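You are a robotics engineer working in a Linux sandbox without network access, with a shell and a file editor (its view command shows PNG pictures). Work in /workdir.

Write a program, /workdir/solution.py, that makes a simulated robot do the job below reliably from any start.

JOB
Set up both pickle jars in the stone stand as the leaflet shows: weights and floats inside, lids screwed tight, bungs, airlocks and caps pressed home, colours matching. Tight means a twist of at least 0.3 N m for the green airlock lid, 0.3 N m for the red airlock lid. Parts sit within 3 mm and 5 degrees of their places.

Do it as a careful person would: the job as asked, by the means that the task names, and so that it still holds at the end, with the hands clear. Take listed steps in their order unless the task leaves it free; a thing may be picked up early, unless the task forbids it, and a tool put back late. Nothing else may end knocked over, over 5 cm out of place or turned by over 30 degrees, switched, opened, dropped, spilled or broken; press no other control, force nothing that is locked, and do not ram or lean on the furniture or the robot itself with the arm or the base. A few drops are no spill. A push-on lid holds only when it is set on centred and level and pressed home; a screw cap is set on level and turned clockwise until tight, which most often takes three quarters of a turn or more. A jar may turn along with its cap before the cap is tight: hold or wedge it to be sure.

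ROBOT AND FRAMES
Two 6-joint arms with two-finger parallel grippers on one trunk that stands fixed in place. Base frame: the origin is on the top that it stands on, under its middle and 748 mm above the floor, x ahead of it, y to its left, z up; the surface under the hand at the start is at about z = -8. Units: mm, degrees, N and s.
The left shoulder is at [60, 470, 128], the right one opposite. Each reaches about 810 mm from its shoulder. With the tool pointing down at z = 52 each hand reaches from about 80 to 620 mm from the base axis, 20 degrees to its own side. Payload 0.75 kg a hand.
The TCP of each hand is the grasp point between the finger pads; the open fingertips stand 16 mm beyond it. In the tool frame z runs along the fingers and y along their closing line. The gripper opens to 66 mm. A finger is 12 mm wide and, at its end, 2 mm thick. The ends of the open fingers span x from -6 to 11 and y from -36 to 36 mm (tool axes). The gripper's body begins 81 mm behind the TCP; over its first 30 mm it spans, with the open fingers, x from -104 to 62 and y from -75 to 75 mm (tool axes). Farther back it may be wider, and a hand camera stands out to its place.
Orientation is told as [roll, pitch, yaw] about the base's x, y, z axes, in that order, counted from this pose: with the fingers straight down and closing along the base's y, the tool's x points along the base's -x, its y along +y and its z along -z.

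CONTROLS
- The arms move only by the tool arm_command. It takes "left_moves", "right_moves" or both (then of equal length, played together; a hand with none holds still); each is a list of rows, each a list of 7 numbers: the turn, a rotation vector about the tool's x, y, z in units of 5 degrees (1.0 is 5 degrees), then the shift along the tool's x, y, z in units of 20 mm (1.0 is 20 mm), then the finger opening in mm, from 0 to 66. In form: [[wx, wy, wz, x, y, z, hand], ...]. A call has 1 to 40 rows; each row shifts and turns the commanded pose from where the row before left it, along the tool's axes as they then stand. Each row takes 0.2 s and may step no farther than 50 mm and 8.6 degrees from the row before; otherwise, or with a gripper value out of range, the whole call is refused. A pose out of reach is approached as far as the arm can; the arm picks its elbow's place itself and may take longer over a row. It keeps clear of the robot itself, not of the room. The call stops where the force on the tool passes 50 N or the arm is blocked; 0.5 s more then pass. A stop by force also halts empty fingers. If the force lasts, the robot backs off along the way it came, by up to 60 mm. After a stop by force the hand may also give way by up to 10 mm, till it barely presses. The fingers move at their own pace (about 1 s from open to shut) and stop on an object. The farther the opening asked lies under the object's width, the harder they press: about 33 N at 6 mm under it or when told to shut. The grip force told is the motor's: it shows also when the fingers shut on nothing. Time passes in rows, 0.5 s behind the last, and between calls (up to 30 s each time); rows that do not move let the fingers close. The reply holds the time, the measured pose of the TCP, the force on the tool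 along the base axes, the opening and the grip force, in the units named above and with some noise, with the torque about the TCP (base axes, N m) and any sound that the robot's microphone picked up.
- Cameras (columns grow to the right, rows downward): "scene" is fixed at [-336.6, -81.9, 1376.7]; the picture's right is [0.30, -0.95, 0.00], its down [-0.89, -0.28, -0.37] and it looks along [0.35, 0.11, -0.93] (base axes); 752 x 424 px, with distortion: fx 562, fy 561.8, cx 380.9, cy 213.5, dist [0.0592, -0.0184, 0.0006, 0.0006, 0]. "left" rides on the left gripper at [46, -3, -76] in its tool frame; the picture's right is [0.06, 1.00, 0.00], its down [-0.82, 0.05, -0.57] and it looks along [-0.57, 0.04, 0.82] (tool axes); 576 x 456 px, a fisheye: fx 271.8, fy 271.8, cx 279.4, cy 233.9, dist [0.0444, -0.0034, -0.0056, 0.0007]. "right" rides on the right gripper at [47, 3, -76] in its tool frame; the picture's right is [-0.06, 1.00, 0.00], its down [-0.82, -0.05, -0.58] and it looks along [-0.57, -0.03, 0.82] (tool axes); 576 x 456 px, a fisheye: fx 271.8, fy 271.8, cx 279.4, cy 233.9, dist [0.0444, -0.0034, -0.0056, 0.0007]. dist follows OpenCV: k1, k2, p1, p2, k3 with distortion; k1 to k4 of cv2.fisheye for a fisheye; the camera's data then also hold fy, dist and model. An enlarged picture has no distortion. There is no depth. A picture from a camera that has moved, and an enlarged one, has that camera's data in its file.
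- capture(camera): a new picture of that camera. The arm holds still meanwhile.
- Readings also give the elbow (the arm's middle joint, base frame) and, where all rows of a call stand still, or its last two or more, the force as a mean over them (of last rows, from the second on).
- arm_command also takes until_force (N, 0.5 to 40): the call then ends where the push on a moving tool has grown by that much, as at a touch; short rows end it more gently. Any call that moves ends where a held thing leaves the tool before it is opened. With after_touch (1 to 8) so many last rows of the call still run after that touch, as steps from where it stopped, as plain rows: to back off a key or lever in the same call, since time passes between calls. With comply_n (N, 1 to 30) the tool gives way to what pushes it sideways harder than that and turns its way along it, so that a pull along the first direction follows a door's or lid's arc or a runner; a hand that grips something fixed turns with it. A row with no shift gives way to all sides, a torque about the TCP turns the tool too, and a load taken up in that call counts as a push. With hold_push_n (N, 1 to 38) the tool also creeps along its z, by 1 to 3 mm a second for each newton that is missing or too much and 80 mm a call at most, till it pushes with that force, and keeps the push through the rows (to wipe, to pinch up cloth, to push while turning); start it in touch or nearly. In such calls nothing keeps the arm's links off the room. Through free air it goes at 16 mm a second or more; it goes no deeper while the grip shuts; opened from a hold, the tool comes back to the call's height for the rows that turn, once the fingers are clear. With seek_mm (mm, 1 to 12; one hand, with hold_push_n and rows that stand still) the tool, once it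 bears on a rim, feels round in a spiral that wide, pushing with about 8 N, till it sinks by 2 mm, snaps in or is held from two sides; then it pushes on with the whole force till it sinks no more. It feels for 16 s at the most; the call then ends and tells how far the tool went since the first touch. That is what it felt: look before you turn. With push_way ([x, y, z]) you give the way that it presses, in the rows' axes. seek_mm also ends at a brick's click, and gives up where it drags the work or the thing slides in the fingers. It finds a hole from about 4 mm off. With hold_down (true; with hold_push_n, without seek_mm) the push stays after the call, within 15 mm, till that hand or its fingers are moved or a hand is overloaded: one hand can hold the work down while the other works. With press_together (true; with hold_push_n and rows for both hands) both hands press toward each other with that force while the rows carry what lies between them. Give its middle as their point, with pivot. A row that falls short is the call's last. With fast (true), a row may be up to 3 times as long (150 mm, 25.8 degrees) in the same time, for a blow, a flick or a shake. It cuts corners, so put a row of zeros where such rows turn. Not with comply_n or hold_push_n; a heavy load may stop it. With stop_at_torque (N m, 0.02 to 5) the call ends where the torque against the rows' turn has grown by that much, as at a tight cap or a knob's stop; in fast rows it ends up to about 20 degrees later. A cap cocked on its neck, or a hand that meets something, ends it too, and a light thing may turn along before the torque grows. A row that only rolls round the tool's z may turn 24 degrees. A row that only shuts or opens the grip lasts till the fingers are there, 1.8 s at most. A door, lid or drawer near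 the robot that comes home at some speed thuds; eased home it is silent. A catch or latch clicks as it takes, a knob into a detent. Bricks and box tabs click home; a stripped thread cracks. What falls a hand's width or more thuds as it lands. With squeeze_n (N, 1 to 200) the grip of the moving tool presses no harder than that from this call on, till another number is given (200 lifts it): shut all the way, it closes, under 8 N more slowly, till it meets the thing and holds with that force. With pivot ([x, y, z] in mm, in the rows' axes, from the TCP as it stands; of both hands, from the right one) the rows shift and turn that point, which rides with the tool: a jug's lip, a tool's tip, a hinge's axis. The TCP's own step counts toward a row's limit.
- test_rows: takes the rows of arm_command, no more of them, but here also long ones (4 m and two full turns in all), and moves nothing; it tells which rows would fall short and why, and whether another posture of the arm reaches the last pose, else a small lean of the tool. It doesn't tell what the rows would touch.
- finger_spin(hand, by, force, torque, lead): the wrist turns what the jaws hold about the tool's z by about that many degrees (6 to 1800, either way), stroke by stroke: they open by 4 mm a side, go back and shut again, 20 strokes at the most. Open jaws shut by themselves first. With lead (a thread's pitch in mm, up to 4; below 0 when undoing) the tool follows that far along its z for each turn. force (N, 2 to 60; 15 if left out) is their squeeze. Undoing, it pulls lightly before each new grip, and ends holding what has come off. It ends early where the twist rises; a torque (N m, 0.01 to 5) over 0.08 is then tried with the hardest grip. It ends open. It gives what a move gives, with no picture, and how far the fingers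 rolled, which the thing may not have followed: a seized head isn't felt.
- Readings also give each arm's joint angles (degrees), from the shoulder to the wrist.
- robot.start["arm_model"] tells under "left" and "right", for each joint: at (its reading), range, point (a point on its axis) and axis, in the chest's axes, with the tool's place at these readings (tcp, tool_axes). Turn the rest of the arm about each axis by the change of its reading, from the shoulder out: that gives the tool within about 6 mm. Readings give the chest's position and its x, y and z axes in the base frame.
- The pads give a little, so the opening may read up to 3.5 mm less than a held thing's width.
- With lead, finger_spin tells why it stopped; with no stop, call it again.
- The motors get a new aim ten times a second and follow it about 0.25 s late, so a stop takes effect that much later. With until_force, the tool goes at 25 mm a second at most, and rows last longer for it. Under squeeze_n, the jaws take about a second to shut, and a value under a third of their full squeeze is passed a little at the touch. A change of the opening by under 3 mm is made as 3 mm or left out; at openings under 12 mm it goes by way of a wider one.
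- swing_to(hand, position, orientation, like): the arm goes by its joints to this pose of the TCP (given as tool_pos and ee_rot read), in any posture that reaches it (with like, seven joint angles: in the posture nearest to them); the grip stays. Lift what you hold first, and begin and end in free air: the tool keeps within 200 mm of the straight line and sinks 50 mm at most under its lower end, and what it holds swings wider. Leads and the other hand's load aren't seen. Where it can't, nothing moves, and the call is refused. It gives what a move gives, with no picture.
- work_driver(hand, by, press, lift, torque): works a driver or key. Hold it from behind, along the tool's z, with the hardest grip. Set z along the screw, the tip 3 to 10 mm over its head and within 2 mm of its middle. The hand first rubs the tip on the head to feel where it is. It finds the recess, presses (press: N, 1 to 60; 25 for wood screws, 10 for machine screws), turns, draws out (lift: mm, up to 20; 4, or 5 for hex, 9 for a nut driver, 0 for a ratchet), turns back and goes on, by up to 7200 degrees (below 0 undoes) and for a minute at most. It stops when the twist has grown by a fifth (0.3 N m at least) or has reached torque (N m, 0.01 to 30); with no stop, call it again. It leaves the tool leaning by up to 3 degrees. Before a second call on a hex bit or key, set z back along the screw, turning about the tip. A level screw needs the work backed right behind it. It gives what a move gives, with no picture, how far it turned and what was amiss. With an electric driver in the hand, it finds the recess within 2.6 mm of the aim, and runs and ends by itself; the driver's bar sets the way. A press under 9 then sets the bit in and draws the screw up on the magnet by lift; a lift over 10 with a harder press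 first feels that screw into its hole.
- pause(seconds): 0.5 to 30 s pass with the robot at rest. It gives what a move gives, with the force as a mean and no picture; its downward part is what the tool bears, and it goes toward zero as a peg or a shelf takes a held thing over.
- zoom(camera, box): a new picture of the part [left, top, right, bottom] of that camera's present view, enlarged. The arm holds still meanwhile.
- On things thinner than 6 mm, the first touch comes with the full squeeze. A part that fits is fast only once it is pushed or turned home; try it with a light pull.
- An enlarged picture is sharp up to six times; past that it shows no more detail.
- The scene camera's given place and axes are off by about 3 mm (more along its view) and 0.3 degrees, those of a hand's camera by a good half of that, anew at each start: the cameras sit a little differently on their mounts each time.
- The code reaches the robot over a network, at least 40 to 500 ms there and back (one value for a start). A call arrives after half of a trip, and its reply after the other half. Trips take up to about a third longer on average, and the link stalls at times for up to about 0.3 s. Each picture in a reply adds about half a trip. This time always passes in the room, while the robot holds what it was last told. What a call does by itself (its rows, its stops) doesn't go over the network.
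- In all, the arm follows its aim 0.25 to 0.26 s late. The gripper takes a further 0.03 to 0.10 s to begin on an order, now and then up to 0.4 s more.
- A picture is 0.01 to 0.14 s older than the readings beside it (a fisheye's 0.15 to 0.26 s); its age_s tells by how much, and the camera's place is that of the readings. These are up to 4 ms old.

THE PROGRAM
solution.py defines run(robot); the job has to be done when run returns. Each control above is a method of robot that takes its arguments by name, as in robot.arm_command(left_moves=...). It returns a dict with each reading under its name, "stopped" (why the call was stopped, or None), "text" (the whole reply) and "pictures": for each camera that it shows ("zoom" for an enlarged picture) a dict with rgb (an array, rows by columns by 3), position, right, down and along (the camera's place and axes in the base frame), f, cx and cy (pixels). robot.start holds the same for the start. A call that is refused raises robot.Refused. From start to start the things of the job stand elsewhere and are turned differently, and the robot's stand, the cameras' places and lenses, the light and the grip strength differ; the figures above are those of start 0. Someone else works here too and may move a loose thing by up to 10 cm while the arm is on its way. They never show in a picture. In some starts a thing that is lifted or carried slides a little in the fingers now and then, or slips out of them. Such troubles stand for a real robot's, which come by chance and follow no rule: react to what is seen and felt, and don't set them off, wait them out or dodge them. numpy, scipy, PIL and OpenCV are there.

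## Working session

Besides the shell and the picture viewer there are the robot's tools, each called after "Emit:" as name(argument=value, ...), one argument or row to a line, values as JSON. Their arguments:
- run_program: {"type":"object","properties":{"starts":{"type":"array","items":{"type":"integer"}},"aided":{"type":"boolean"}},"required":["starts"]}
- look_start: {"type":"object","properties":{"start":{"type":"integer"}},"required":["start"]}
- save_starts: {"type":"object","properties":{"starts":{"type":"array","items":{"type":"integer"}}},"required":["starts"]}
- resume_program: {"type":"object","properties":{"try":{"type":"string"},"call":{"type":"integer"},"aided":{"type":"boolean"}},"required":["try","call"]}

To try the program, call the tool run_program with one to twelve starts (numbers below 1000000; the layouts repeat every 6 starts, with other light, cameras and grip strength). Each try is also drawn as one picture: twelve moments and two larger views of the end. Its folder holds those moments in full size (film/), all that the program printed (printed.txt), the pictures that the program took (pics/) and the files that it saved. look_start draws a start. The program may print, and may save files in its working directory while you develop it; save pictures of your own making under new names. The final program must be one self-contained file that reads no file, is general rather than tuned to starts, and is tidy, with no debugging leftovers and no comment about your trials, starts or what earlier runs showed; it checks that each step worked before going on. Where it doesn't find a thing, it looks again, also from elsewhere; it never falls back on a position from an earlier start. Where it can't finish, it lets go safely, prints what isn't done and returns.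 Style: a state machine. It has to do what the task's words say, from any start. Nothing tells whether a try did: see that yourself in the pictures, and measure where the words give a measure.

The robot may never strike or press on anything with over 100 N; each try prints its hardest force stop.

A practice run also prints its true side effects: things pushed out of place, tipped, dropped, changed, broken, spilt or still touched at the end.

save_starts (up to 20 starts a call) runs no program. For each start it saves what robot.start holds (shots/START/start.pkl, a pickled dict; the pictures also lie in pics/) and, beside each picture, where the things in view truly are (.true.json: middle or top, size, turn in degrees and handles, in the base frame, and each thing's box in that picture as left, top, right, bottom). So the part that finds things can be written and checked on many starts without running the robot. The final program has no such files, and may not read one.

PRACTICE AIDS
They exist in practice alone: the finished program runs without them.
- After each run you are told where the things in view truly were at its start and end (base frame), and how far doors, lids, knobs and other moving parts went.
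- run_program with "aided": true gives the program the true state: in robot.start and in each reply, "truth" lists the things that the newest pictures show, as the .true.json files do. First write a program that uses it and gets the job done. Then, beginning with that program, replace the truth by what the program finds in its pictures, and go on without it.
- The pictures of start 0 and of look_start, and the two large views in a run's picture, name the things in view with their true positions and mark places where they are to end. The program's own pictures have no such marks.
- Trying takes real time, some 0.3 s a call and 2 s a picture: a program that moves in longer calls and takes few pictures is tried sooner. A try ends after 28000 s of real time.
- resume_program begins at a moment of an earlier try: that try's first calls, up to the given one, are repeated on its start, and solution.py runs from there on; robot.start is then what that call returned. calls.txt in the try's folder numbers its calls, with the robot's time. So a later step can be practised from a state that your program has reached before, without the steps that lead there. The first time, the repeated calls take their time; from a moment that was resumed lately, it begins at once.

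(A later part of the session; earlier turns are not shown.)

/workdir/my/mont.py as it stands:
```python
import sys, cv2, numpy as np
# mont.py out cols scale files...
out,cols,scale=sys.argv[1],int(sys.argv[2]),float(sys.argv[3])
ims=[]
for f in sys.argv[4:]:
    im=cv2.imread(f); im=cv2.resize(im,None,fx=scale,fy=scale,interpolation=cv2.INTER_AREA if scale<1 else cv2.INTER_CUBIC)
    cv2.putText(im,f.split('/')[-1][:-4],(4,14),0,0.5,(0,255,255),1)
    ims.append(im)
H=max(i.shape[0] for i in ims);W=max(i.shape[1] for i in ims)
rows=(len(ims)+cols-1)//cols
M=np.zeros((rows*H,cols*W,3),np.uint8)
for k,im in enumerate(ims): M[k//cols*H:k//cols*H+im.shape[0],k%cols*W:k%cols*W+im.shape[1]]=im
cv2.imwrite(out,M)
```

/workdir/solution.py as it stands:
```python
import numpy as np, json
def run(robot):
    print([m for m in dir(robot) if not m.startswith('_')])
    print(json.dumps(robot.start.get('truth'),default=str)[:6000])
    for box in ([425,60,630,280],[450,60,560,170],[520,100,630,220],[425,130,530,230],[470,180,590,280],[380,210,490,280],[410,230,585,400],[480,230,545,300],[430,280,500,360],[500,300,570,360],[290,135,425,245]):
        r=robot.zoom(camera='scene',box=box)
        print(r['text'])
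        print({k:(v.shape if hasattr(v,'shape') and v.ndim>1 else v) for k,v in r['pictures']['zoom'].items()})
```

View /workdir/my/m.png

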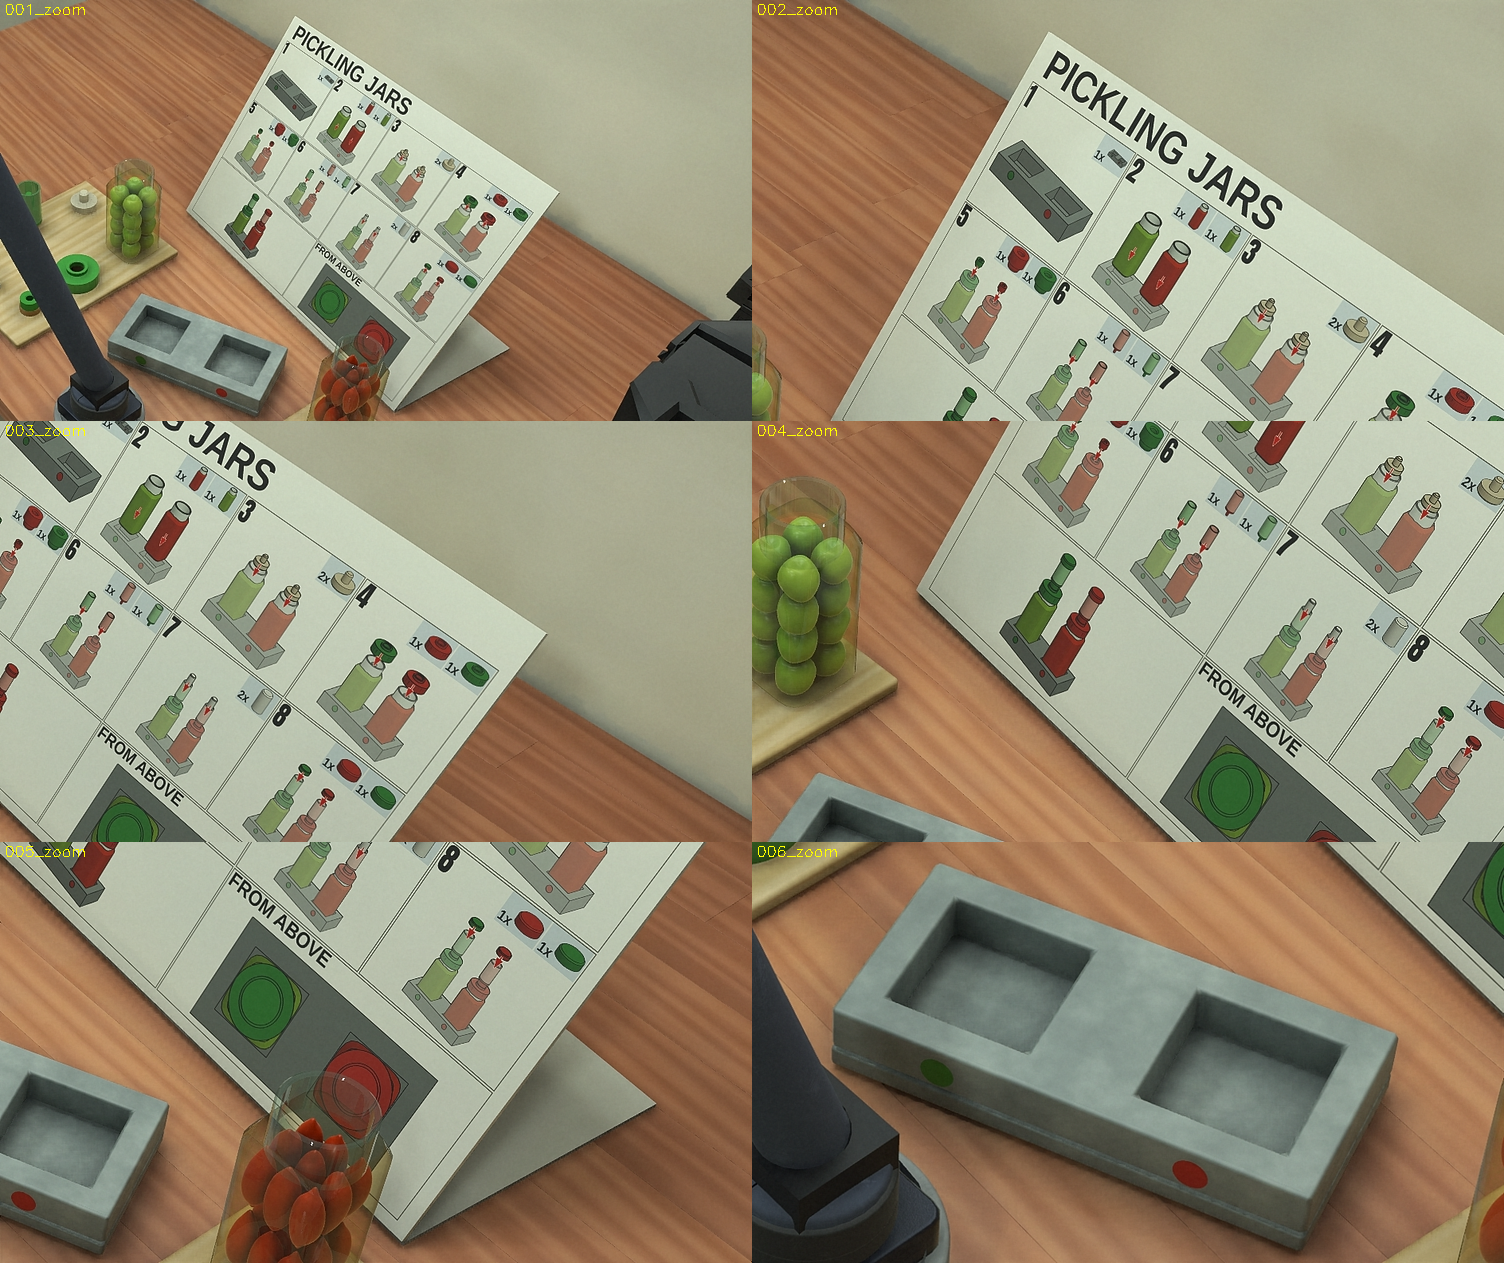

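View /workdir/my/m2.png

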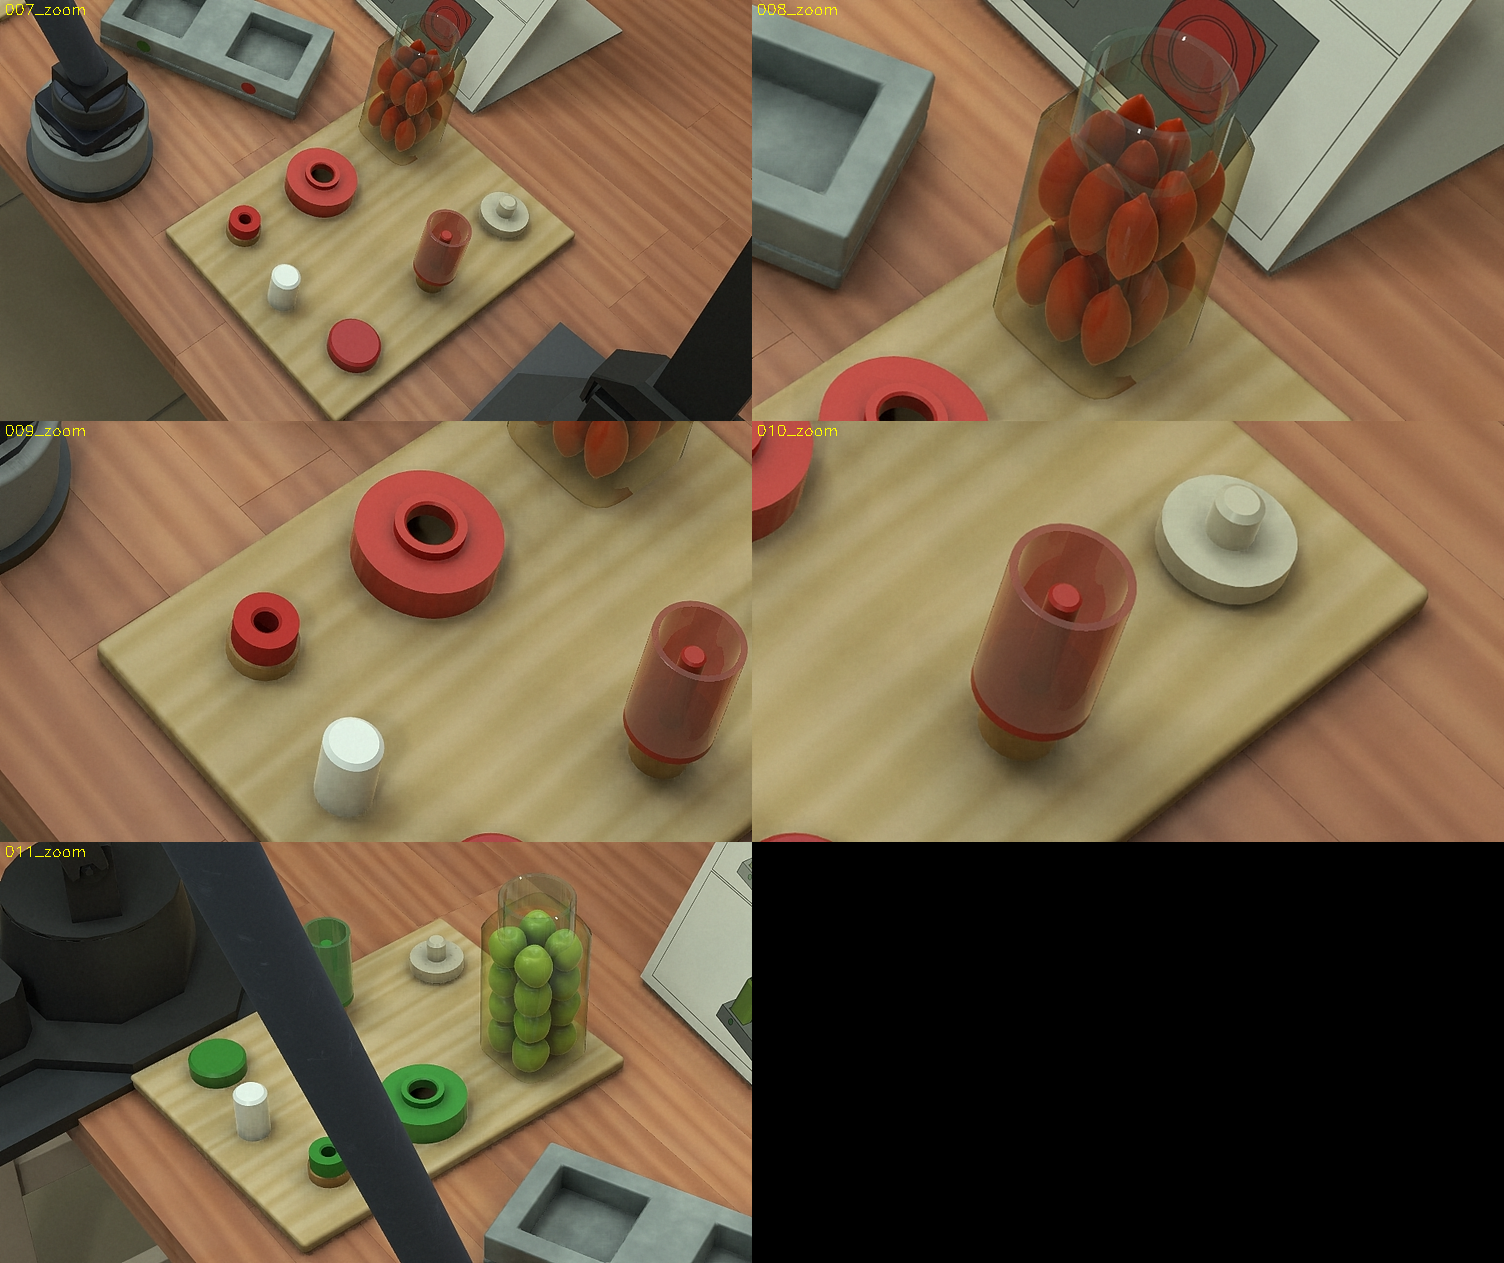

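View /workdir/runs/003_start2/film.png

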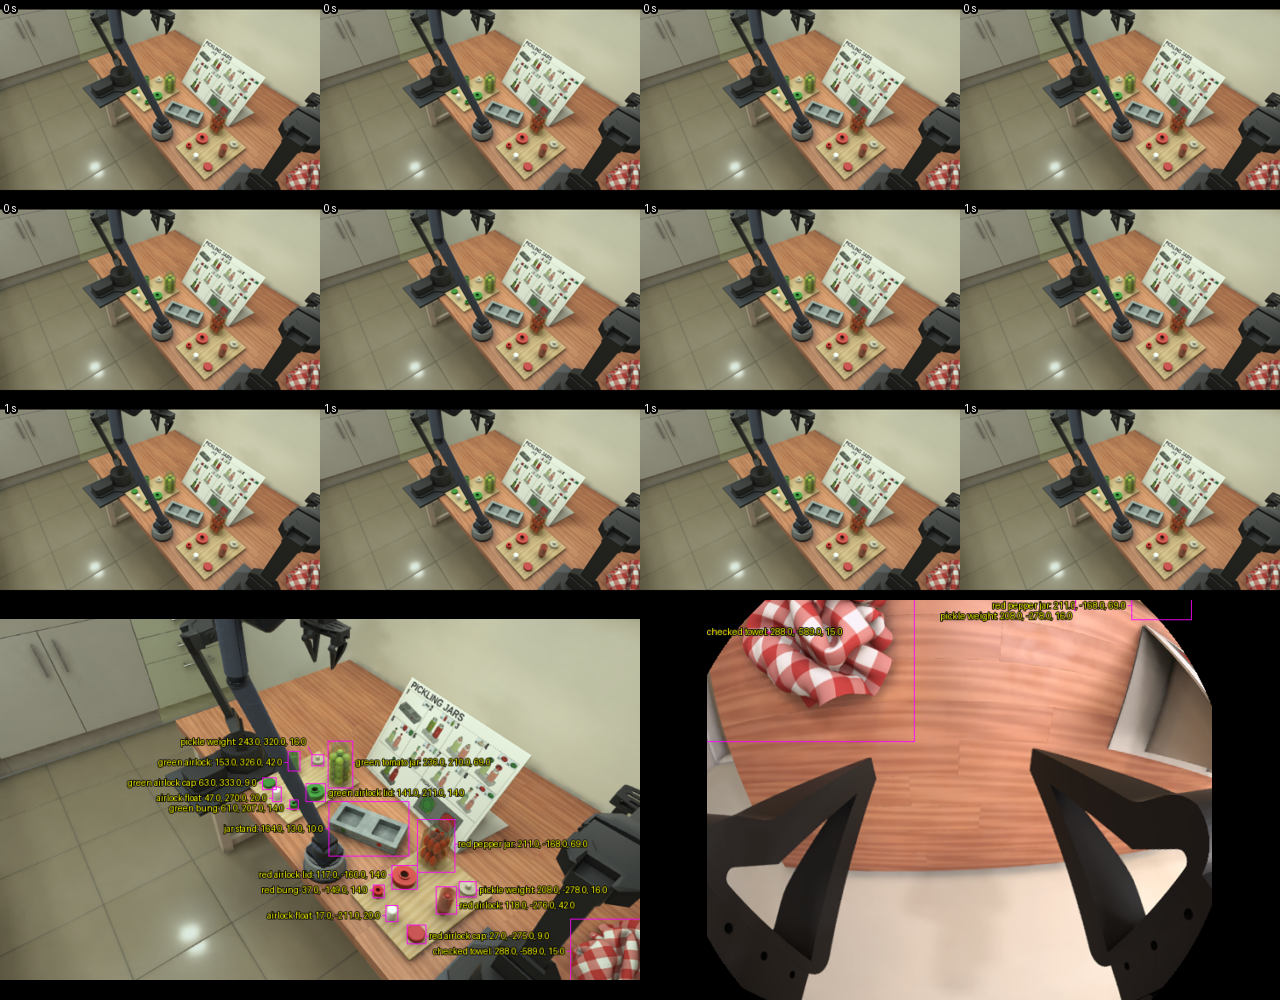

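```bash
cd /workdir; cat > my/base.py <<'E'
import numpy as np, json, pickle, time
from scipy.spatial.transform import Rotation as Rot
R0=np.diag([-1.,1,-1])
def rpy(r): return Rot.from_euler('xyz',r,degrees=True).as_matrix()@R0
def to_rpy(R): return Rot.from_matrix(R@R0).as_euler('xyz',degrees=True)
LOG=[]
class Rob:
    def __init__(s,robot):
        s.r=robot; s.last=robot.start; s.truth=robot.start.get('truth')
        s.cmd={h:(np.array(s.last[h+'_tool_pos']),rpy(s.last[h+'_ee_rot'])) for h in ('left','right')}
        s.open={h:66 for h in ('left','right')}
        s.n=0
        LOG.append(('start',{},robot.start))
    def call(s,name,**kw):
        t=time.time()
        r=getattr(s.r,name)(**kw); s.n+=1
        if 'left_tool_pos' in r: s.last=r
        LOG.append((name,kw,r)); s.dt=time.time()-t
        return r
    def pose(s,h): return np.array(s.last[h+'_tool_pos']),rpy(s.last[h+'_ee_rot'])
    def rows(s,h,p,R,step=30,ang=8,op=None,n=None):
        p0,Ra=s.cmd[h]; op=s.open[h] if op is None else op
        w=Rot.from_matrix(Ra.T@R).as_rotvec()
        n=n or max(1,int(np.ceil(max(np.linalg.norm(p-p0)/step,np.degrees(np.linalg.norm(w))/ang))))
        out=[]
        for i in range(n):
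            Ri=Ra@Rot.from_rotvec(w*i/n).as_matrix()
            out.append([*map(float,np.degrees(w/n)/5),*map(float,Ri.T@(p-p0)/n/20),float(op)])
        s.cmd[h]=(np.array(p,float),R); s.open[h]=op
        return out
    def go(s,h,p,r=None,step=30,op=None,tail=0,**kw):
        R=s.cmd[h][1] if r is None else rpy(r)
        rows=s.rows(h,np.array(p,float),R,step=step,op=op)
        rows+=[[0,0,0,0,0,0,float(s.open[h])]]*tail
        res=s.call('arm_command',**{h+'_moves':rows},**kw)
        s.show(h,res); return res
    def show(s,h,res):
        p,R=s.pose(h)
        print(s.n,h,'t',res['clock'],'cmd',s.cmd[h][0].round(1),to_rpy(s.cmd[h][1]).round(1),'err',(p-s.cmd[h][0]).round(1),(to_rpy(R)-to_rpy(s.cmd[h][1])).round(1),'F',res[h+'_contact_force'],'T',res[h+'_ft_torque'],'op',res[h+'_opening'],res[h+'_grasp_force'],'stop',res['stopped'],list(res.get('pictures',{})),'%.1fs'%s.dt)
def save():
    out=[]
    for n,kw,r in LOG:
        r=dict(r); r['pictures']={c:{k:v for k,v in p.items() if k!='rgb'} for c,p in r.get('pictures',{}).items()}
        out.append((n,kw,r))
    pickle.dump(out,open('log.pkl','wb'))
E
cat > my/e1.py <<'E'
def run(robot):
    import os; print(os.getcwd(), os.listdir('.'))
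    b=Rob(robot)
    r=b.go('left',[250,330,300],[0,0,0]); print(r['text']); print(r.keys())
    r=b.go('left',[250,330,300],[0,0,0])
    r=b.go('left',[250,330,300],[0,0,0],tail=3)
    r=b.call('capture',camera='left'); print(r['text'],r.keys(),b.dt)
    r=b.go('left',[130,260,220],[0,0,-90])
    r=b.call('capture',camera='left')
    r=b.call('zoom',camera='left',box=[180,20,380,180]); print(r['text'],b.dt,{k:(v.shape if hasattr(v,'shape') and v.ndim>1 else v) for k,v in r['pictures']['zoom'].items()})
    r=b.call('zoom',camera='left',box=[0,0,576,456]); print(r['text'],b.dt,{k:(v.shape if hasattr(v,'shape') and v.ndim>1 else v) for k,v in r['pictures']['zoom'].items()})
    r=b.call('zoom',camera='left',box=[400,50,500,150]); print(r['text'],b.dt,{k:(v.shape if hasattr(v,'shape') and v.ndim>1 else v) for k,v in r['pictures']['zoom'].items()})
    for d in ([2,0,0],[4,0,0],[6,0,0],[8,0,0],[6,0,0],[4,0,0],[2,0,0],[0,0,0],[0,3,0],[0,6,0],[0,3,0],[0,0,0],[0,0,-3],[0,0,-6],[0,0,-9],[0,0,-6],[0,0,-3],[0,0,0]):
        r=b.go('left',np.array([130,260,220])+d)
    r=b.go('left',[160,70,200],[0,0,-90])
    r=b.call('capture',camera='left')
    r=b.call('capture',camera='scene')
    r=b.call('test_rows',left_moves=[[0,0,0,0,0,-10,66]]); print(r)
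    r=b.call('pause',seconds=1); print(r['text'])
    save()
E
cat my/base.py my/e1.py > solution.py
```

```text
(no output)
```

Emit:
run_program(
  starts=[2],
  aided=true,
)

```text
start 2: the program ran to its end; ended at 24 s after 32 calls; force stops 0; side effects: none; picture: runs/004_start2/film.png
truly, at the start (base frame, mm): jar stand middle [164.0, 13.0, 10.0], turned -69.0 degrees; green tomato jar middle [236.0, 210.0, 69.0], turned -91.0 degrees; pickle weight middle [243.0, 320.0, 16.0], turned -91.0 degrees; airlock float middle [47.0, 270.0, 20.0], turned -91.0 degrees; red pepper jar middle [211.0, -168.0, 69.0], turned -94.0 degrees; pickle weight middle [208.0, -278.0, 16.0], turned -94.0 degrees; airlock float middle [17.0, -211.0, 20.0], turned -94.0 degrees; green airlock lid middle [141.0, 211.0, 14.0], turned -91.0 degrees; green bung middle [61.0, 207.0, 14.0], turned -91.0 degrees; green airlock middle [153.0, 326.0, 42.0], turned -91.0 degrees; green airlock cap middle [63.0, 333.0, 9.0], turned -91.0 degrees; red airlock lid middle [117.0, -160.0, 14.0], turned -94.0 degrees; red bung middle [37.0, -149.0, 14.0], turned -94.0 degrees; red airlock middle [118.0, -276.0, 42.0], turned -94.0 degrees; red airlock cap middle [27.0, -275.0, 9.0], turned -94.0 degrees; checked towel middle [288.0, -589.0, 15.0], its own corners [[260.0, -579.0, -6.0], [386.0, -541.0, -6.0], [389.0, -631.0, -6.0], [138.0, -678.0, -6.0]], 23% lying open
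truly, at the end (base frame, mm): jar stand middle [164.0, 13.0, 10.0], turned -69.0 degrees; green tomato jar middle [236.0, 210.0, 69.0], turned -91.0 degrees; pickle weight middle [243.0, 320.0, 16.0], turned -91.0 degrees; airlock float middle [47.0, 270.0, 20.0], turned -91.0 degrees; red pepper jar middle [211.0, -168.0, 69.0], turned -94.0 degrees; pickle weight middle [208.0, -278.0, 16.0], turned -94.0 degrees; airlock float middle [17.0, -211.0, 20.0], turned -94.0 degrees; green airlock lid middle [141.0, 211.0, 14.0], turned -91.0 degrees; green bung middle [61.0, 207.0, 14.0], turned -91.0 degrees; green airlock middle [153.0, 326.0, 42.0], turned -91.0 degrees; green airlock cap middle [63.0, 333.0, 9.0], turned -91.0 degrees; red airlock lid middle [117.0, -160.0, 14.0], turned -94.0 degrees; red bung middle [37.0, -149.0, 14.0], turned -94.0 degrees; red airlock middle [118.0, -276.0, 42.0], turned -94.0 degrees; red airlock cap middle [27.0, -275.0, 9.0], turned -94.0 degrees; checked towel middle [288.0, -589.0, 15.0], its own corners [[260.0, -579.0, -6.0], [386.0, -541.0, -6.0], [389.0, -631.0, -6.0], [138.0, -678.0, -6.0]], 23% lying open
: 0, 'foot_top_z': [3.0, 135.0]}, {'name': 'pickle weight', 'centre': [208.0, -278.0, 16.0], 'size': [38.0, 38.0, 26.0], 'yaw': -94.0, 'tilt': 0, 'foot_top_z': [3.0, 29.0]}, {'name': 'airlock float', 'centre': [17.0, -211.0, 20.0], 'size': [22.0, 22.0, 34.0], 'yaw': -94.0, 'tilt': 0, 'foot_top_z': [3.0, 37.0]}, {'name': 'green airlock lid', 'centre': [141.0, 211.0, 14.0], 'size': [58.0, 58.0, 22.0], 'yaw': -91.0, 'tilt': 0, 'foot_top_z': [3.0, 25.0]}, {'name': 'green bung', 'centre': [61.0, 207.0, 14.0], 'size': [25.0, 24.0, 19.0], 'yaw': -91.0, 'tilt': 0, 'foot_top_z': [4.0, 23.0]}, {'name': 'green airlock', 'centre':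 [153.0, 326.0, 42.0], 'size': [33.0, 33.0, 73.0], 'yaw': -91.0, 'tilt': 0, 'foot_top_z': [5.0, 78.0]}, {'name': 'green airlock cap', 'centre': [63.0, 333.0, 9.0], 'size': [39.0, 39.0, 12.0], 'yaw': -91.0, 'tilt': 0, 'foot_top_z': [3.0, 15.0]}, {'name': 'red airlock lid', 'centre': [117.0, -160.0, 14.0], 'size': [58.0, 58.0, 22.0], 'yaw': -94.0, 'tilt': 0, 'foot_top_z': [3.0, 25.0]}, {'name': 'red bung', 'centre': [37.0, -149.0, 14.0], 'size': [25.0, 24.0, 19.0], 'yaw': -94.0, 'tilt': 0, 'foot_top_z': [4.0, 23.0]}, {'name': 'red airlock', 'centre': [118.0, -276.0, 42.0], 'size': [33.0, 33.0, 73.0], 'yaw': -94.0, 'tilt': 0, 'foot_top_z': [5.0, 78.0]}, {'name': 'red airlock cap', 'centre': [27.0, -275.0, 9.0], 'size': [39.0, 39.0, 12.0], 'yaw': -94.0, 'tilt': 0, 'foot_top_z': [3.0, 15.0]}, {'name': 'checked towel', 'centre': [288.0, -589.0, 15.0], 'corners': [[223.0, -526.0, -4.0], [138.0, -678.0, -6.0], [389.0, -631.0, -6.0], [388.0, -539.0, 10.0]], 'top_z': 67.0, 'own_corners': [[260.0, -579.0, -6.0], [386.0, -541.0, -6.0], [389.0, -631.0, -6.0], [138.0, -678.0, -6.0]], 'lies_open': 0.23}], 'pictures': {}}
clock: 23.5
left_tool_pos: [159.5, 71.8, 198.2]
left_ee_rot: [0.4, 0.5, -90.1]
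left_contact_force: [-2.9, 8.9, -4.3]
left_mean force: [-2.02, 8.97, -4.16]
left_ft_torque: [-0.23, -0.04, -0.01]
left_opening: 66.0
left_grasp_force: 0.2
left_joint angles: [76.2, 10.3, 0.0, 82.6, -0.5, 87.6, -13.9]
left_elbow: [86.9, 361.1, 412.8]
right_tool_pos: [395.0, -470.2, 204.2]
right_ee_rot: [-0.2, 0.6, 0.0]
right_contact_force: [-1.0, -1.0, -1.4]
right_mean force: [-1.8, -0.3, -1.31]
right_ft_torque: [0.0, -0.16, 0.03]
right_opening: 66.0
right_grasp_force: 0.1
right_joint angles: [0.1, -4.0, 0.0, 99.3, -0.2, 85.4, 0.1]
right_elbow: [98.9, -470.0, 431.1]
chest position: [-0.3, 0.0, 127.9]
chest axes: [[1.0, 0.0, 0.0], [0.0, 1.0, 0.0], [0.0, 0.0, 1.0]]
```

```bash
cd /workdir; d=$(ls -d runs/* | tail -1); ls $d $d/pics; cat $d/printed.txt | cut -c1-600
```

```text
runs/004_start2:
calls.txt
film
film.png
log.pkl
pics
printed.txt
solution.py

runs/004_start2/pics:
000_left.json
000_left.png
000_right.json
000_right.png
000_scene.json
000_scene.png
004_left.json
004_left.png
007_left.json
007_left.png
008_zoom.json
008_zoom.png
009_zoom.json
009_zoom.png
010_zoom.json
010_zoom.png
032_left.json
032_left.png
033_scene.json
033_scene.png
/workdir/runs/004_start2 ['.link', 'solution.py', 'printed.txt', 'pics']
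1 left t 1.0 cmd [250. 330. 300.] [0. 0. 0.] err [ 2.7 -2.1 -2.1] [0.4 0.6 0.1] F [5.0, -2.8, 6.0] T [0.05, 0.19, -0.01] op 66.0 0.1 stop None [] 0.9s
clock: 1.0
left_tool_pos: [252.7, 327.9, 297.9]
left_ee_rot: [0.4, 0.6, 0.1]
left_contact_force: [5.0, -2.8, 6.0]
left_ft_torque: [0.05, 0.19, -0.01]
left_opening: 66.0
left_grasp_force: 0.1
left_joint angles: [36.4, -20.7, 0.0, 97.5, 0.1, 103.9, 36.5]
left_elbow: [20.1, 500.1, 429.9]
right_tool_pos: [395.0, -470.3, 204.2]
right_ee_rot: [-0.2, 0.6, 0.0]
right_contact_force: [-2.2, -0.3, -1.2]
right_ft_torque: [-0.01, -0.2, 0.04]
right_opening: 66.0
right_grasp_force: 0.1
right_joint angles: [0.1, -4.0, 0.0, 99.3, -0.2, 85.4, 0.1]
right_elbow: [98.9, -470.0, 431.1]
left joints allow a turn about the tool's z of: [210.0, -130.0]
chest position: [-0.3, 0.0, 127.9]
chest axes: [[1.0, 0.0, 0.0], [0.0, 1.0, 0.0], [0.0, 0.0, 1.0]]
dict_keys(['stopped', 'text', 'clock', 'left_tool_pos', 'left_ee_rot', 'left_contact_force', 'left_ft_torque', 'left_opening', 'left_grasp_force', 'left_joint angles', 'left_elbow', 'right_tool_pos', 'right_ee_rot', 'right_contact_force', 'right_ft_torque', 'right_opening', 'right_grasp_force', 'right_joint angles', 'right_elbow', "left joints allow a turn about the tool's z of", 'chest position', 'chest axes', 'truth', 'pictures'])
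2 left t 1.7 cmd [250. 330. 300.] [0. 0. 0.] err [ 1.4 -3.2 -2.2] [ 0.5  0.6 -0. ] F [5.3, -4.2, 4.1] T [0.07, 0.22, -0.01] op 66.0 0.0 stop None [] 0.7s
3 left t 3.0 cmd [250. 330. 300.] [0. 0. 0.] err [ 1.4 -3.2 -2.2] [ 0.5  0.6 -0. ] F [5.7, -2.8, 5.4] T [0.04, 0.17, -0.05] op 66.0 0.1 stop None [] 1.1s
taken dict_keys(['stopped', 'text', 'taken', 'truth', 'pictures']) 0.8464441299438477
5 left t 6.2 cmd [130. 260. 220.] [  0.   0. -90.] err [ 0.7 -0.3  1.6] [ 0.6 -0.3  0.6] F [0.7, -1.2, 4.3] T [0.25, -0.01, 0.02] op 66.0 0.0 stop None [] 2.6s
2.22 times; it has an f, cx and cy of its own 0.8141183853149414 {'position': array([127.2, 307.1, 297.9]), 'right': array([0.9977, 0.0673, 0.0122]), 'down': array([ 0.0478, -0.8149,  0.5776]), 'along': array([ 0.0489, -0.5757, -0.8162]), 'f': 603.2, 'cx': 285.9, 'cy': 656.5, 'age_s': 0.244, 'rgb': (576, 576, 3)}
0.49 times; it has an f, cx and cy of its own 0.7227785587310791 {'position': array([126.9, 306.9, 297.6]), 'right': array([0.9977, 0.0663, 0.0121]), 'down': array([ 0.0472, -0.8152,  0.5772]), 'along': array([ 0.0481, -0.5753, -0.8165]), 'f': 134.3, 'cx': 287.8, 'cy': 287.8, 'age_s': 0.247, 'rgb': (576, 576, 3)}
2.78 times; it has an f, cx and cy of its own 0.6468195915222168 {'position': array([126.9, 306.9, 297.6]), 'right': array([0.9977, 0.0657, 0.0121]), 'down': array([ 0.0468, -0.8153,  0.5771]), 'along': array([ 0.0477, -0.5753, -0.8166]), 'f': 755.3, 'cx': -366.7, 'cy': 808.3, 'age_s': 0.261, 'rgb': (576, 576, 3)}
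10 left t 7.2 cmd [132. 260. 220.] [  0.   0. -90.] err [-0.9 -0.3  1.3] [ 0.6 -0.2  0.1] F [-0.5, -0.6, 2.3] T [-0.01, 0.03, 0.01] op 66.0 0.1 stop None [] 0.6s
11 left t 7.9 cmd [134. 260. 220.] [  0.   0. -90.] err [-0.9  0.1  1. ] [ 0.6 -0.1  0.1] F [-0.3, 1.4, 2.3] T [0.04, 0.01, 0.0] op 66.0 0.1 stop None [] 0.6s
12 left t 8.7 cmd [136. 260. 220.] [  0.   0. -90.] err [-1.1  0.7  0.8] [ 0.6 -0.1  0. ] F [0.3, 1.6, 0.1] T [-0.06, 0.0, 0.02] op 66.0 0.0 stop None [] 0.6s
13 left t 9.4 cmd [138. 260. 220.] [  0.   0. -90.] err [-1.5  1.   0.2] [ 0.5  0.1 -0. ] F [-2.0, 2.5, -0.7] T [0.02, 0.0, 0.03] op 66.0 0.0 stop None [] 0.7s
14 left t 10.2 cmd [136. 260. 220.] [  0.   0. -90.] err [0.3 0.9 0.2] [ 0.5  0.1 -0. ] F [0.0, 1.2, 0.1] T [-0.1, -0.03, -0.01] op 66.0 0.1 stop None [] 0.6s
15 left t 10.9 cmd [134. 260. 220.] [  0.   0. -90.] err [0.6 0.2 0.3] [ 0.5  0.1 -0.1] F [1.4, -0.4, 2.4] T [0.0, 0.05, -0.02] op 66.0 0.2 stop None [] 0.6s
16 left t 11.6 cmd [132. 260. 220.] [  0.   0. -90.] err [ 1.4 -0.2  0.3] [ 0.5  0.1 -0. ] F [1.5, -2.2, 3.1] T [-0.01, 0.02, -0.02] op 66.0 0.1 stop None [] 0.6s
17 left t 12.4 cmd [130. 260. 220.] [  0.   0. -90.] err [ 1.5 -0.5  0. ] [ 0.5  0.1 -0. ] F [1.8, -2.5, 3.6] T [-0.01, 0.04, 0.01] op 66.0 0.1 stop None [] 0.9s
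18 left t 13.1 cmd [130. 263. 220.] [  0.   0. -90.] err [ 1.2 -2.3 -1.6] [0.4 0.5 0.1] F [1.1, -6.9, 2.5] T [-0.25, -0.04, 0.01] op 66.0 0.0 stop None [] 0.7s
19 left t 13.9 cmd [130. 266. 220.] [  0.   0. -90.] err [ 1.2 -2.9 -2.1] [0.4 0.6 0.1] F [1.0, -6.5, 2.7] T [-0.22, -0.05, 0.04] op 66.0 0.0 stop None [] 0.6s
20 left t 14.6 cmd [130. 263. 220.] [  0.   0. -90.] err [ 0.9  0.4 -2.1] [ 0.4  0.6 -0. ] F [0.1, 0.0, -0.7] T [-0.1, -0.01, -0.02] op 66.0 0.1 stop None [] 0.6s
21 left t 15.3 cmd [130. 260. 220.] [  0.   0. -90.] err [-0.3  2.8 -2.1] [ 0.4  0.6 -0. ] F [-0.9, 3.9, -2.5] T [0.07, 0.09, -0.03] op 66.0 0.0 stop None [] 0.7s
22 left t 16.1 cmd [130. 260. 217.] [  0.   0. -90.] err [-0.1  1.2  0.5] [ 0.5  0.2 -0. ] F [-0.7, 2.5, 0.5] T [0.2, 0.07, -0.02] op 66.0 0.1 stop None [] 0.6s
23 left t 16.8 cmd [130. 260. 214.] [  0.   0. -90.] err [ 0.5 -0.2  2.6] [ 0.6 -0.2  0. ] F [0.2, -0.5, 3.2] T [0.23, 0.08, 0.0] op 66.0 0.0 stop None [] 0.6s
24 left t 17.6 cmd [130. 260. 211.] [  0.   0. -90.] err [0.1 0.4 2.3] [0.6 0.  0. ] F [0.1, -1.5, 3.8] T [0.18, 0.13, -0.04] op 66.0 0.0 stop None [] 1.0s
25 left t 18.3 cmd [130. 260. 214.] [  0.   0. -90.] err [ 0.1  0.5 -0.8] [0.6 0.  0. ] F [-0.2, 2.0, -1.6] T [-0.16, -0.04, -0.02] op 66.0 0.1 stop None [] 0.6s
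26 left t 19.1 cmd [130. 260. 217.] [  0.   0. -90.] err [-0.7  1.6 -2.2] [ 0.4  0.4 -0. ] F [-1.1, 4.5, -3.9] T [-0.18, -0.04, 0.01] op 66.0 0.1 stop None [] 0.6s
27 left t 19.8 cmd [130. 260. 220.] [  0.   0. -90.] err [-0.5  1.8 -3.1] [ 0.4  0.4 -0. ] F [-2.1, 3.3, -5.1] T [-0.21, -0.03, 0.01] op 66.0 0.2 stop None [] 0.6s
28 left t 21.8 cmd [160.  70. 200.] [  0.   0. -90.] err [-0.5  3.1 -2. ] [ 0.4  0.6 -0. ] F [-1.1, 8.6, -4.4] T [-0.15, 0.01, -0.02] op 66.0 0.1 stop None [] 1.7s
{'stopped': None, 'text': 'left hand would fall short: row 1 (row 1: joint 5 at its end (1 is at the shoulder); short by 40.0 mm and 0.0 degrees; no clear posture reaches the last pose from here; it does with the tool turned by [-21.0, -21.0, 0.0] degrees about the base axes)', 'left hand would fall short': 'row 1 (row 1: joint 5 at its end (1 is at the shoulder); short by 40.0 mm and 0.0 degrees; no clear posture reaches the last pose from here; it does with the tool turned by [-21.0, -21.0, 0.0] degrees about the base axes)', 'truth': [{'name': 'jar stand', 'centre': [164.0, 13.0, 10.0], 'si
clock: 23.5
left_tool_pos: [159.5, 71.8, 198.2]
left_ee_rot: [0.4, 0.5, -90.1]
left_contact_force: [-2.9, 8.9, -4.3]
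left_mean force: [-2.02, 8.97, -4.16]
left_ft_torque: [-0.23, -0.04, -0.01]
left_opening: 66.0
left_grasp_force: 0.2
left_joint angles: [76.2, 10.3, 0.0, 82.6, -0.5, 87.6, -13.9]
left_elbow: [86.9, 361.1, 412.8]
right_tool_pos: [395.0, -470.2, 204.2]
right_ee_rot: [-0.2, 0.6, 0.0]
right_contact_force: [-1.0, -1.0, -1.4]
right_mean force: [-1.8, -0.3, -1.31]
right_ft_torque: [0.0, -0.16, 0.03]
right_opening: 66.0
right_grasp_force: 0.1
right_joint angles: [0.1, -4.0, 0.0, 99.3, -0.2, 85.4, 0.1]
right_elbow: [98.9, -470.0, 431.1]
chest position: [-0.3, 0.0, 127.9]
chest axes: [[1.0, 0.0, 0.0], [0.0, 1.0, 0.0], [0.0, 0.0, 1.0]]
```

```bash
cd /workdir; d=runs/004_start2/pics; python3 my/mont.py my/m.png 3 1 $d/004_left.png $d/007_left.png $d/032_left.png $d/008_zoom.png $d/009_zoom.png $d/010_zoom.png
```

```text
(no output)
```

View /workdir/my/m.png

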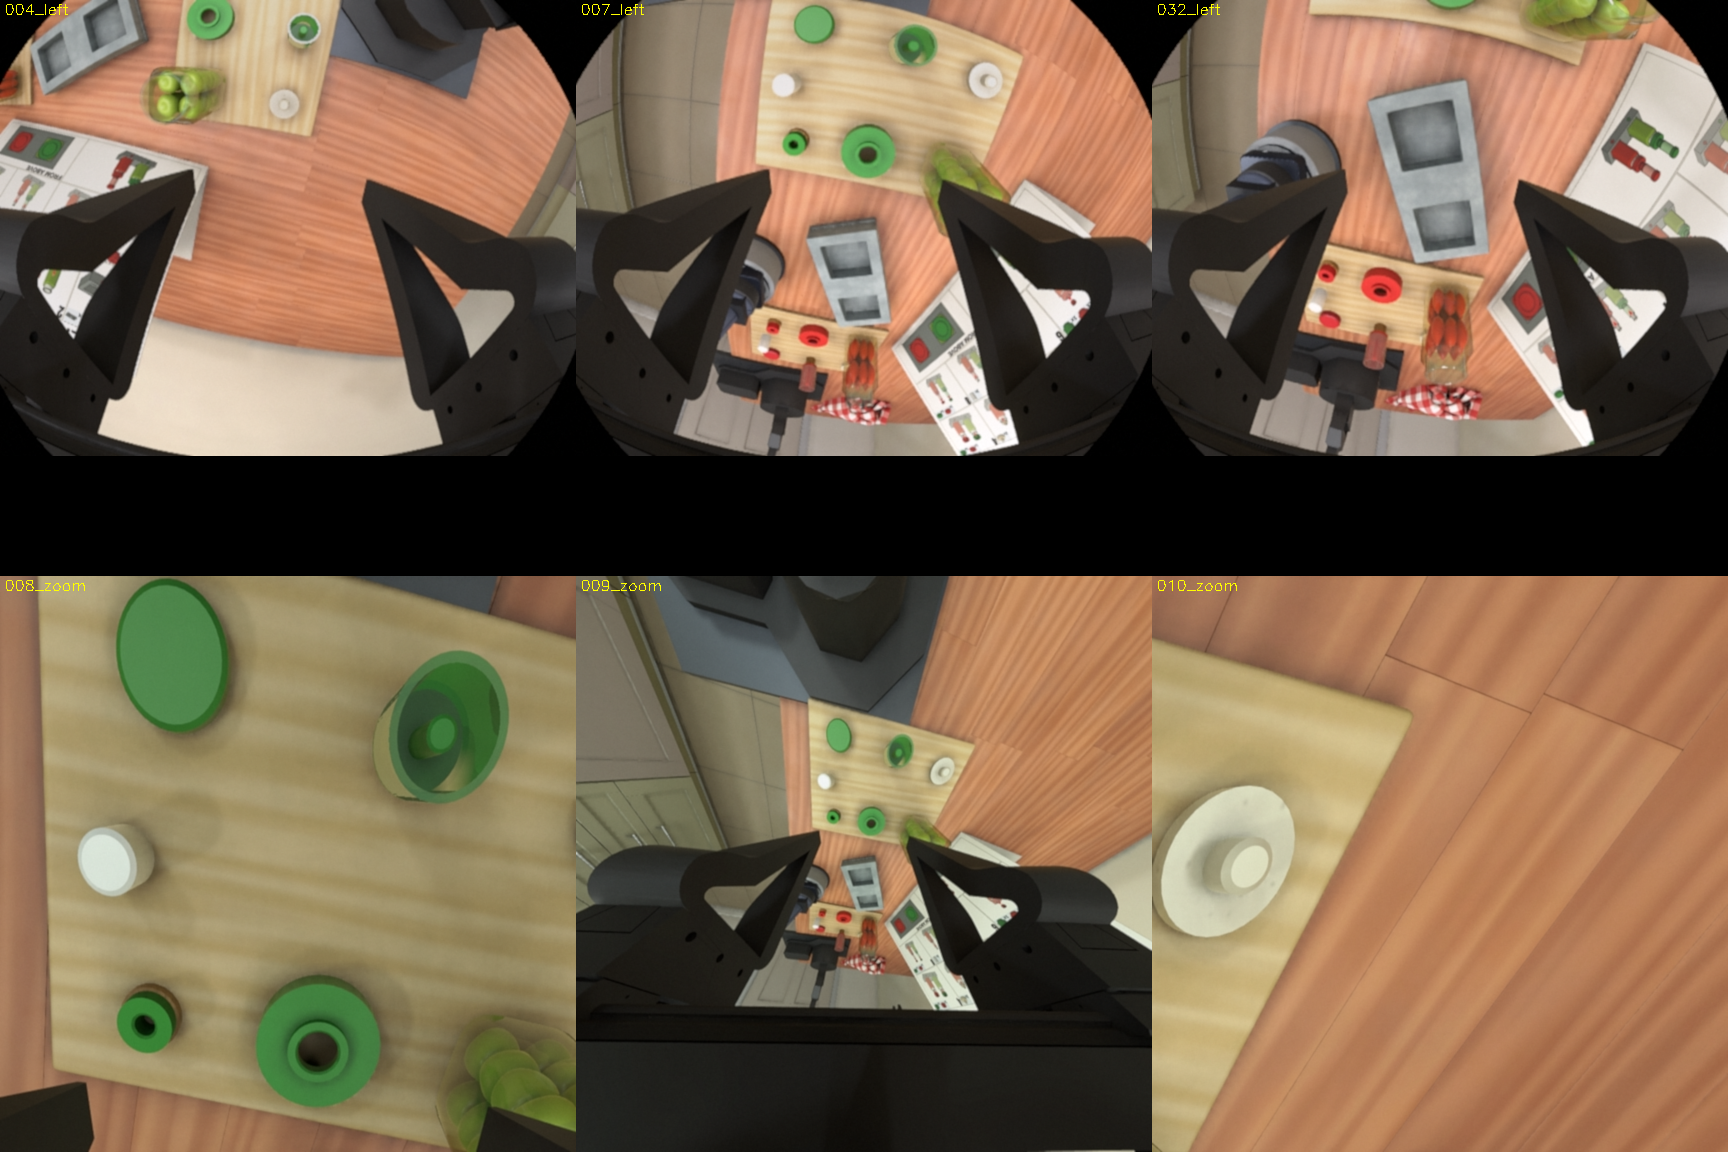

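```bash
cd /workdir; cat > my/e2.py <<'E'
def aim(b,h,P,half):
    "zoom at world point with half-size in px"
    pic=b.pic
    v=np.array(P)-pic['position']; c=np.array([v@pic['right'],v@pic['down'],v@pic['along']])
    r=np.hypot(c[0],c[1]); th=np.arctan2(r,c[2]); k=pic['dist']
    td=th*(1+k[0]*th**2+k[1]*th**4+k[2]*th**6+k[3]*th**8)
    u=pic['cx']+pic['f']*td*c[0]/r; w=pic['cy']+pic['f']*td*c[1]/r
    box=[int(max(0,u-half)),int(max(0,w-half)),int(min(576,u+half)),int(min(456,w+half))]
    try: b.call('zoom',camera=h,box=box)
    except Exception as e: print(e)
def run(robot):
    b=Rob(robot); rng=np.random.default_rng(0)
    T={}
    for t in robot.start['truth']:
        T.setdefault(t['name'],[]).append(np.array(t['centre']))
    for h,s in (('left',1),('right',-1)):
        b.go(h,[250,s*400,280],[0,0,0])
    for h,s in (('left',1),('right',-1)):
        k=0
        for z in (270,195):
            for y,xs in ((330,(240,150,60)),(230,(60,150,240)),(130,(240,130)),(50,(170,230))) [::(1 if z>200 else -1)]:
                for x in xs[::(1 if z>200 else -1)]:
                    k+=1
                    r=[0,0,-90*s] if k%2 else [rng.uniform(-8,8),rng.uniform(-8,8),-90*s+rng.uniform(-40,40)]
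                    b.go(h,[x,s*y,z],r,step=35,tail=2)
                    b.pic=b.call('capture',camera=h)['pictures'][h]
                    if z<200 and y==50: aim(b,h,T['jar stand'][0],110)
        col='green' if s>0 else 'red'
        for n,z in ((col+' airlock',130),(col+' airlock cap',110),('airlock float',110),(col+' bung',110),(col+' airlock lid',175),('pickle weight',175),('green tomato jar' if s>0 else 'red pepper jar',190)):
            P=[p for p in T[n] if p[1]*s>0][0]
            for dy in (0,70):
                if abs(P[1])+dy>350: dy=350-abs(P[1])
                b.go(h,[P[0],P[1]+s*dy,max(z,120)],[0,0,-90*s],tail=2)
                b.pic=b.call('capture',camera=h)['pictures'][h]
                aim(b,h,P,130 if 'jar' in n else 60)
        b.go(h,[250,s*400,280],[0,0,0])
    save()
E
cat my/base.py my/e2.py > solution.py
```

```text
(no output)
```

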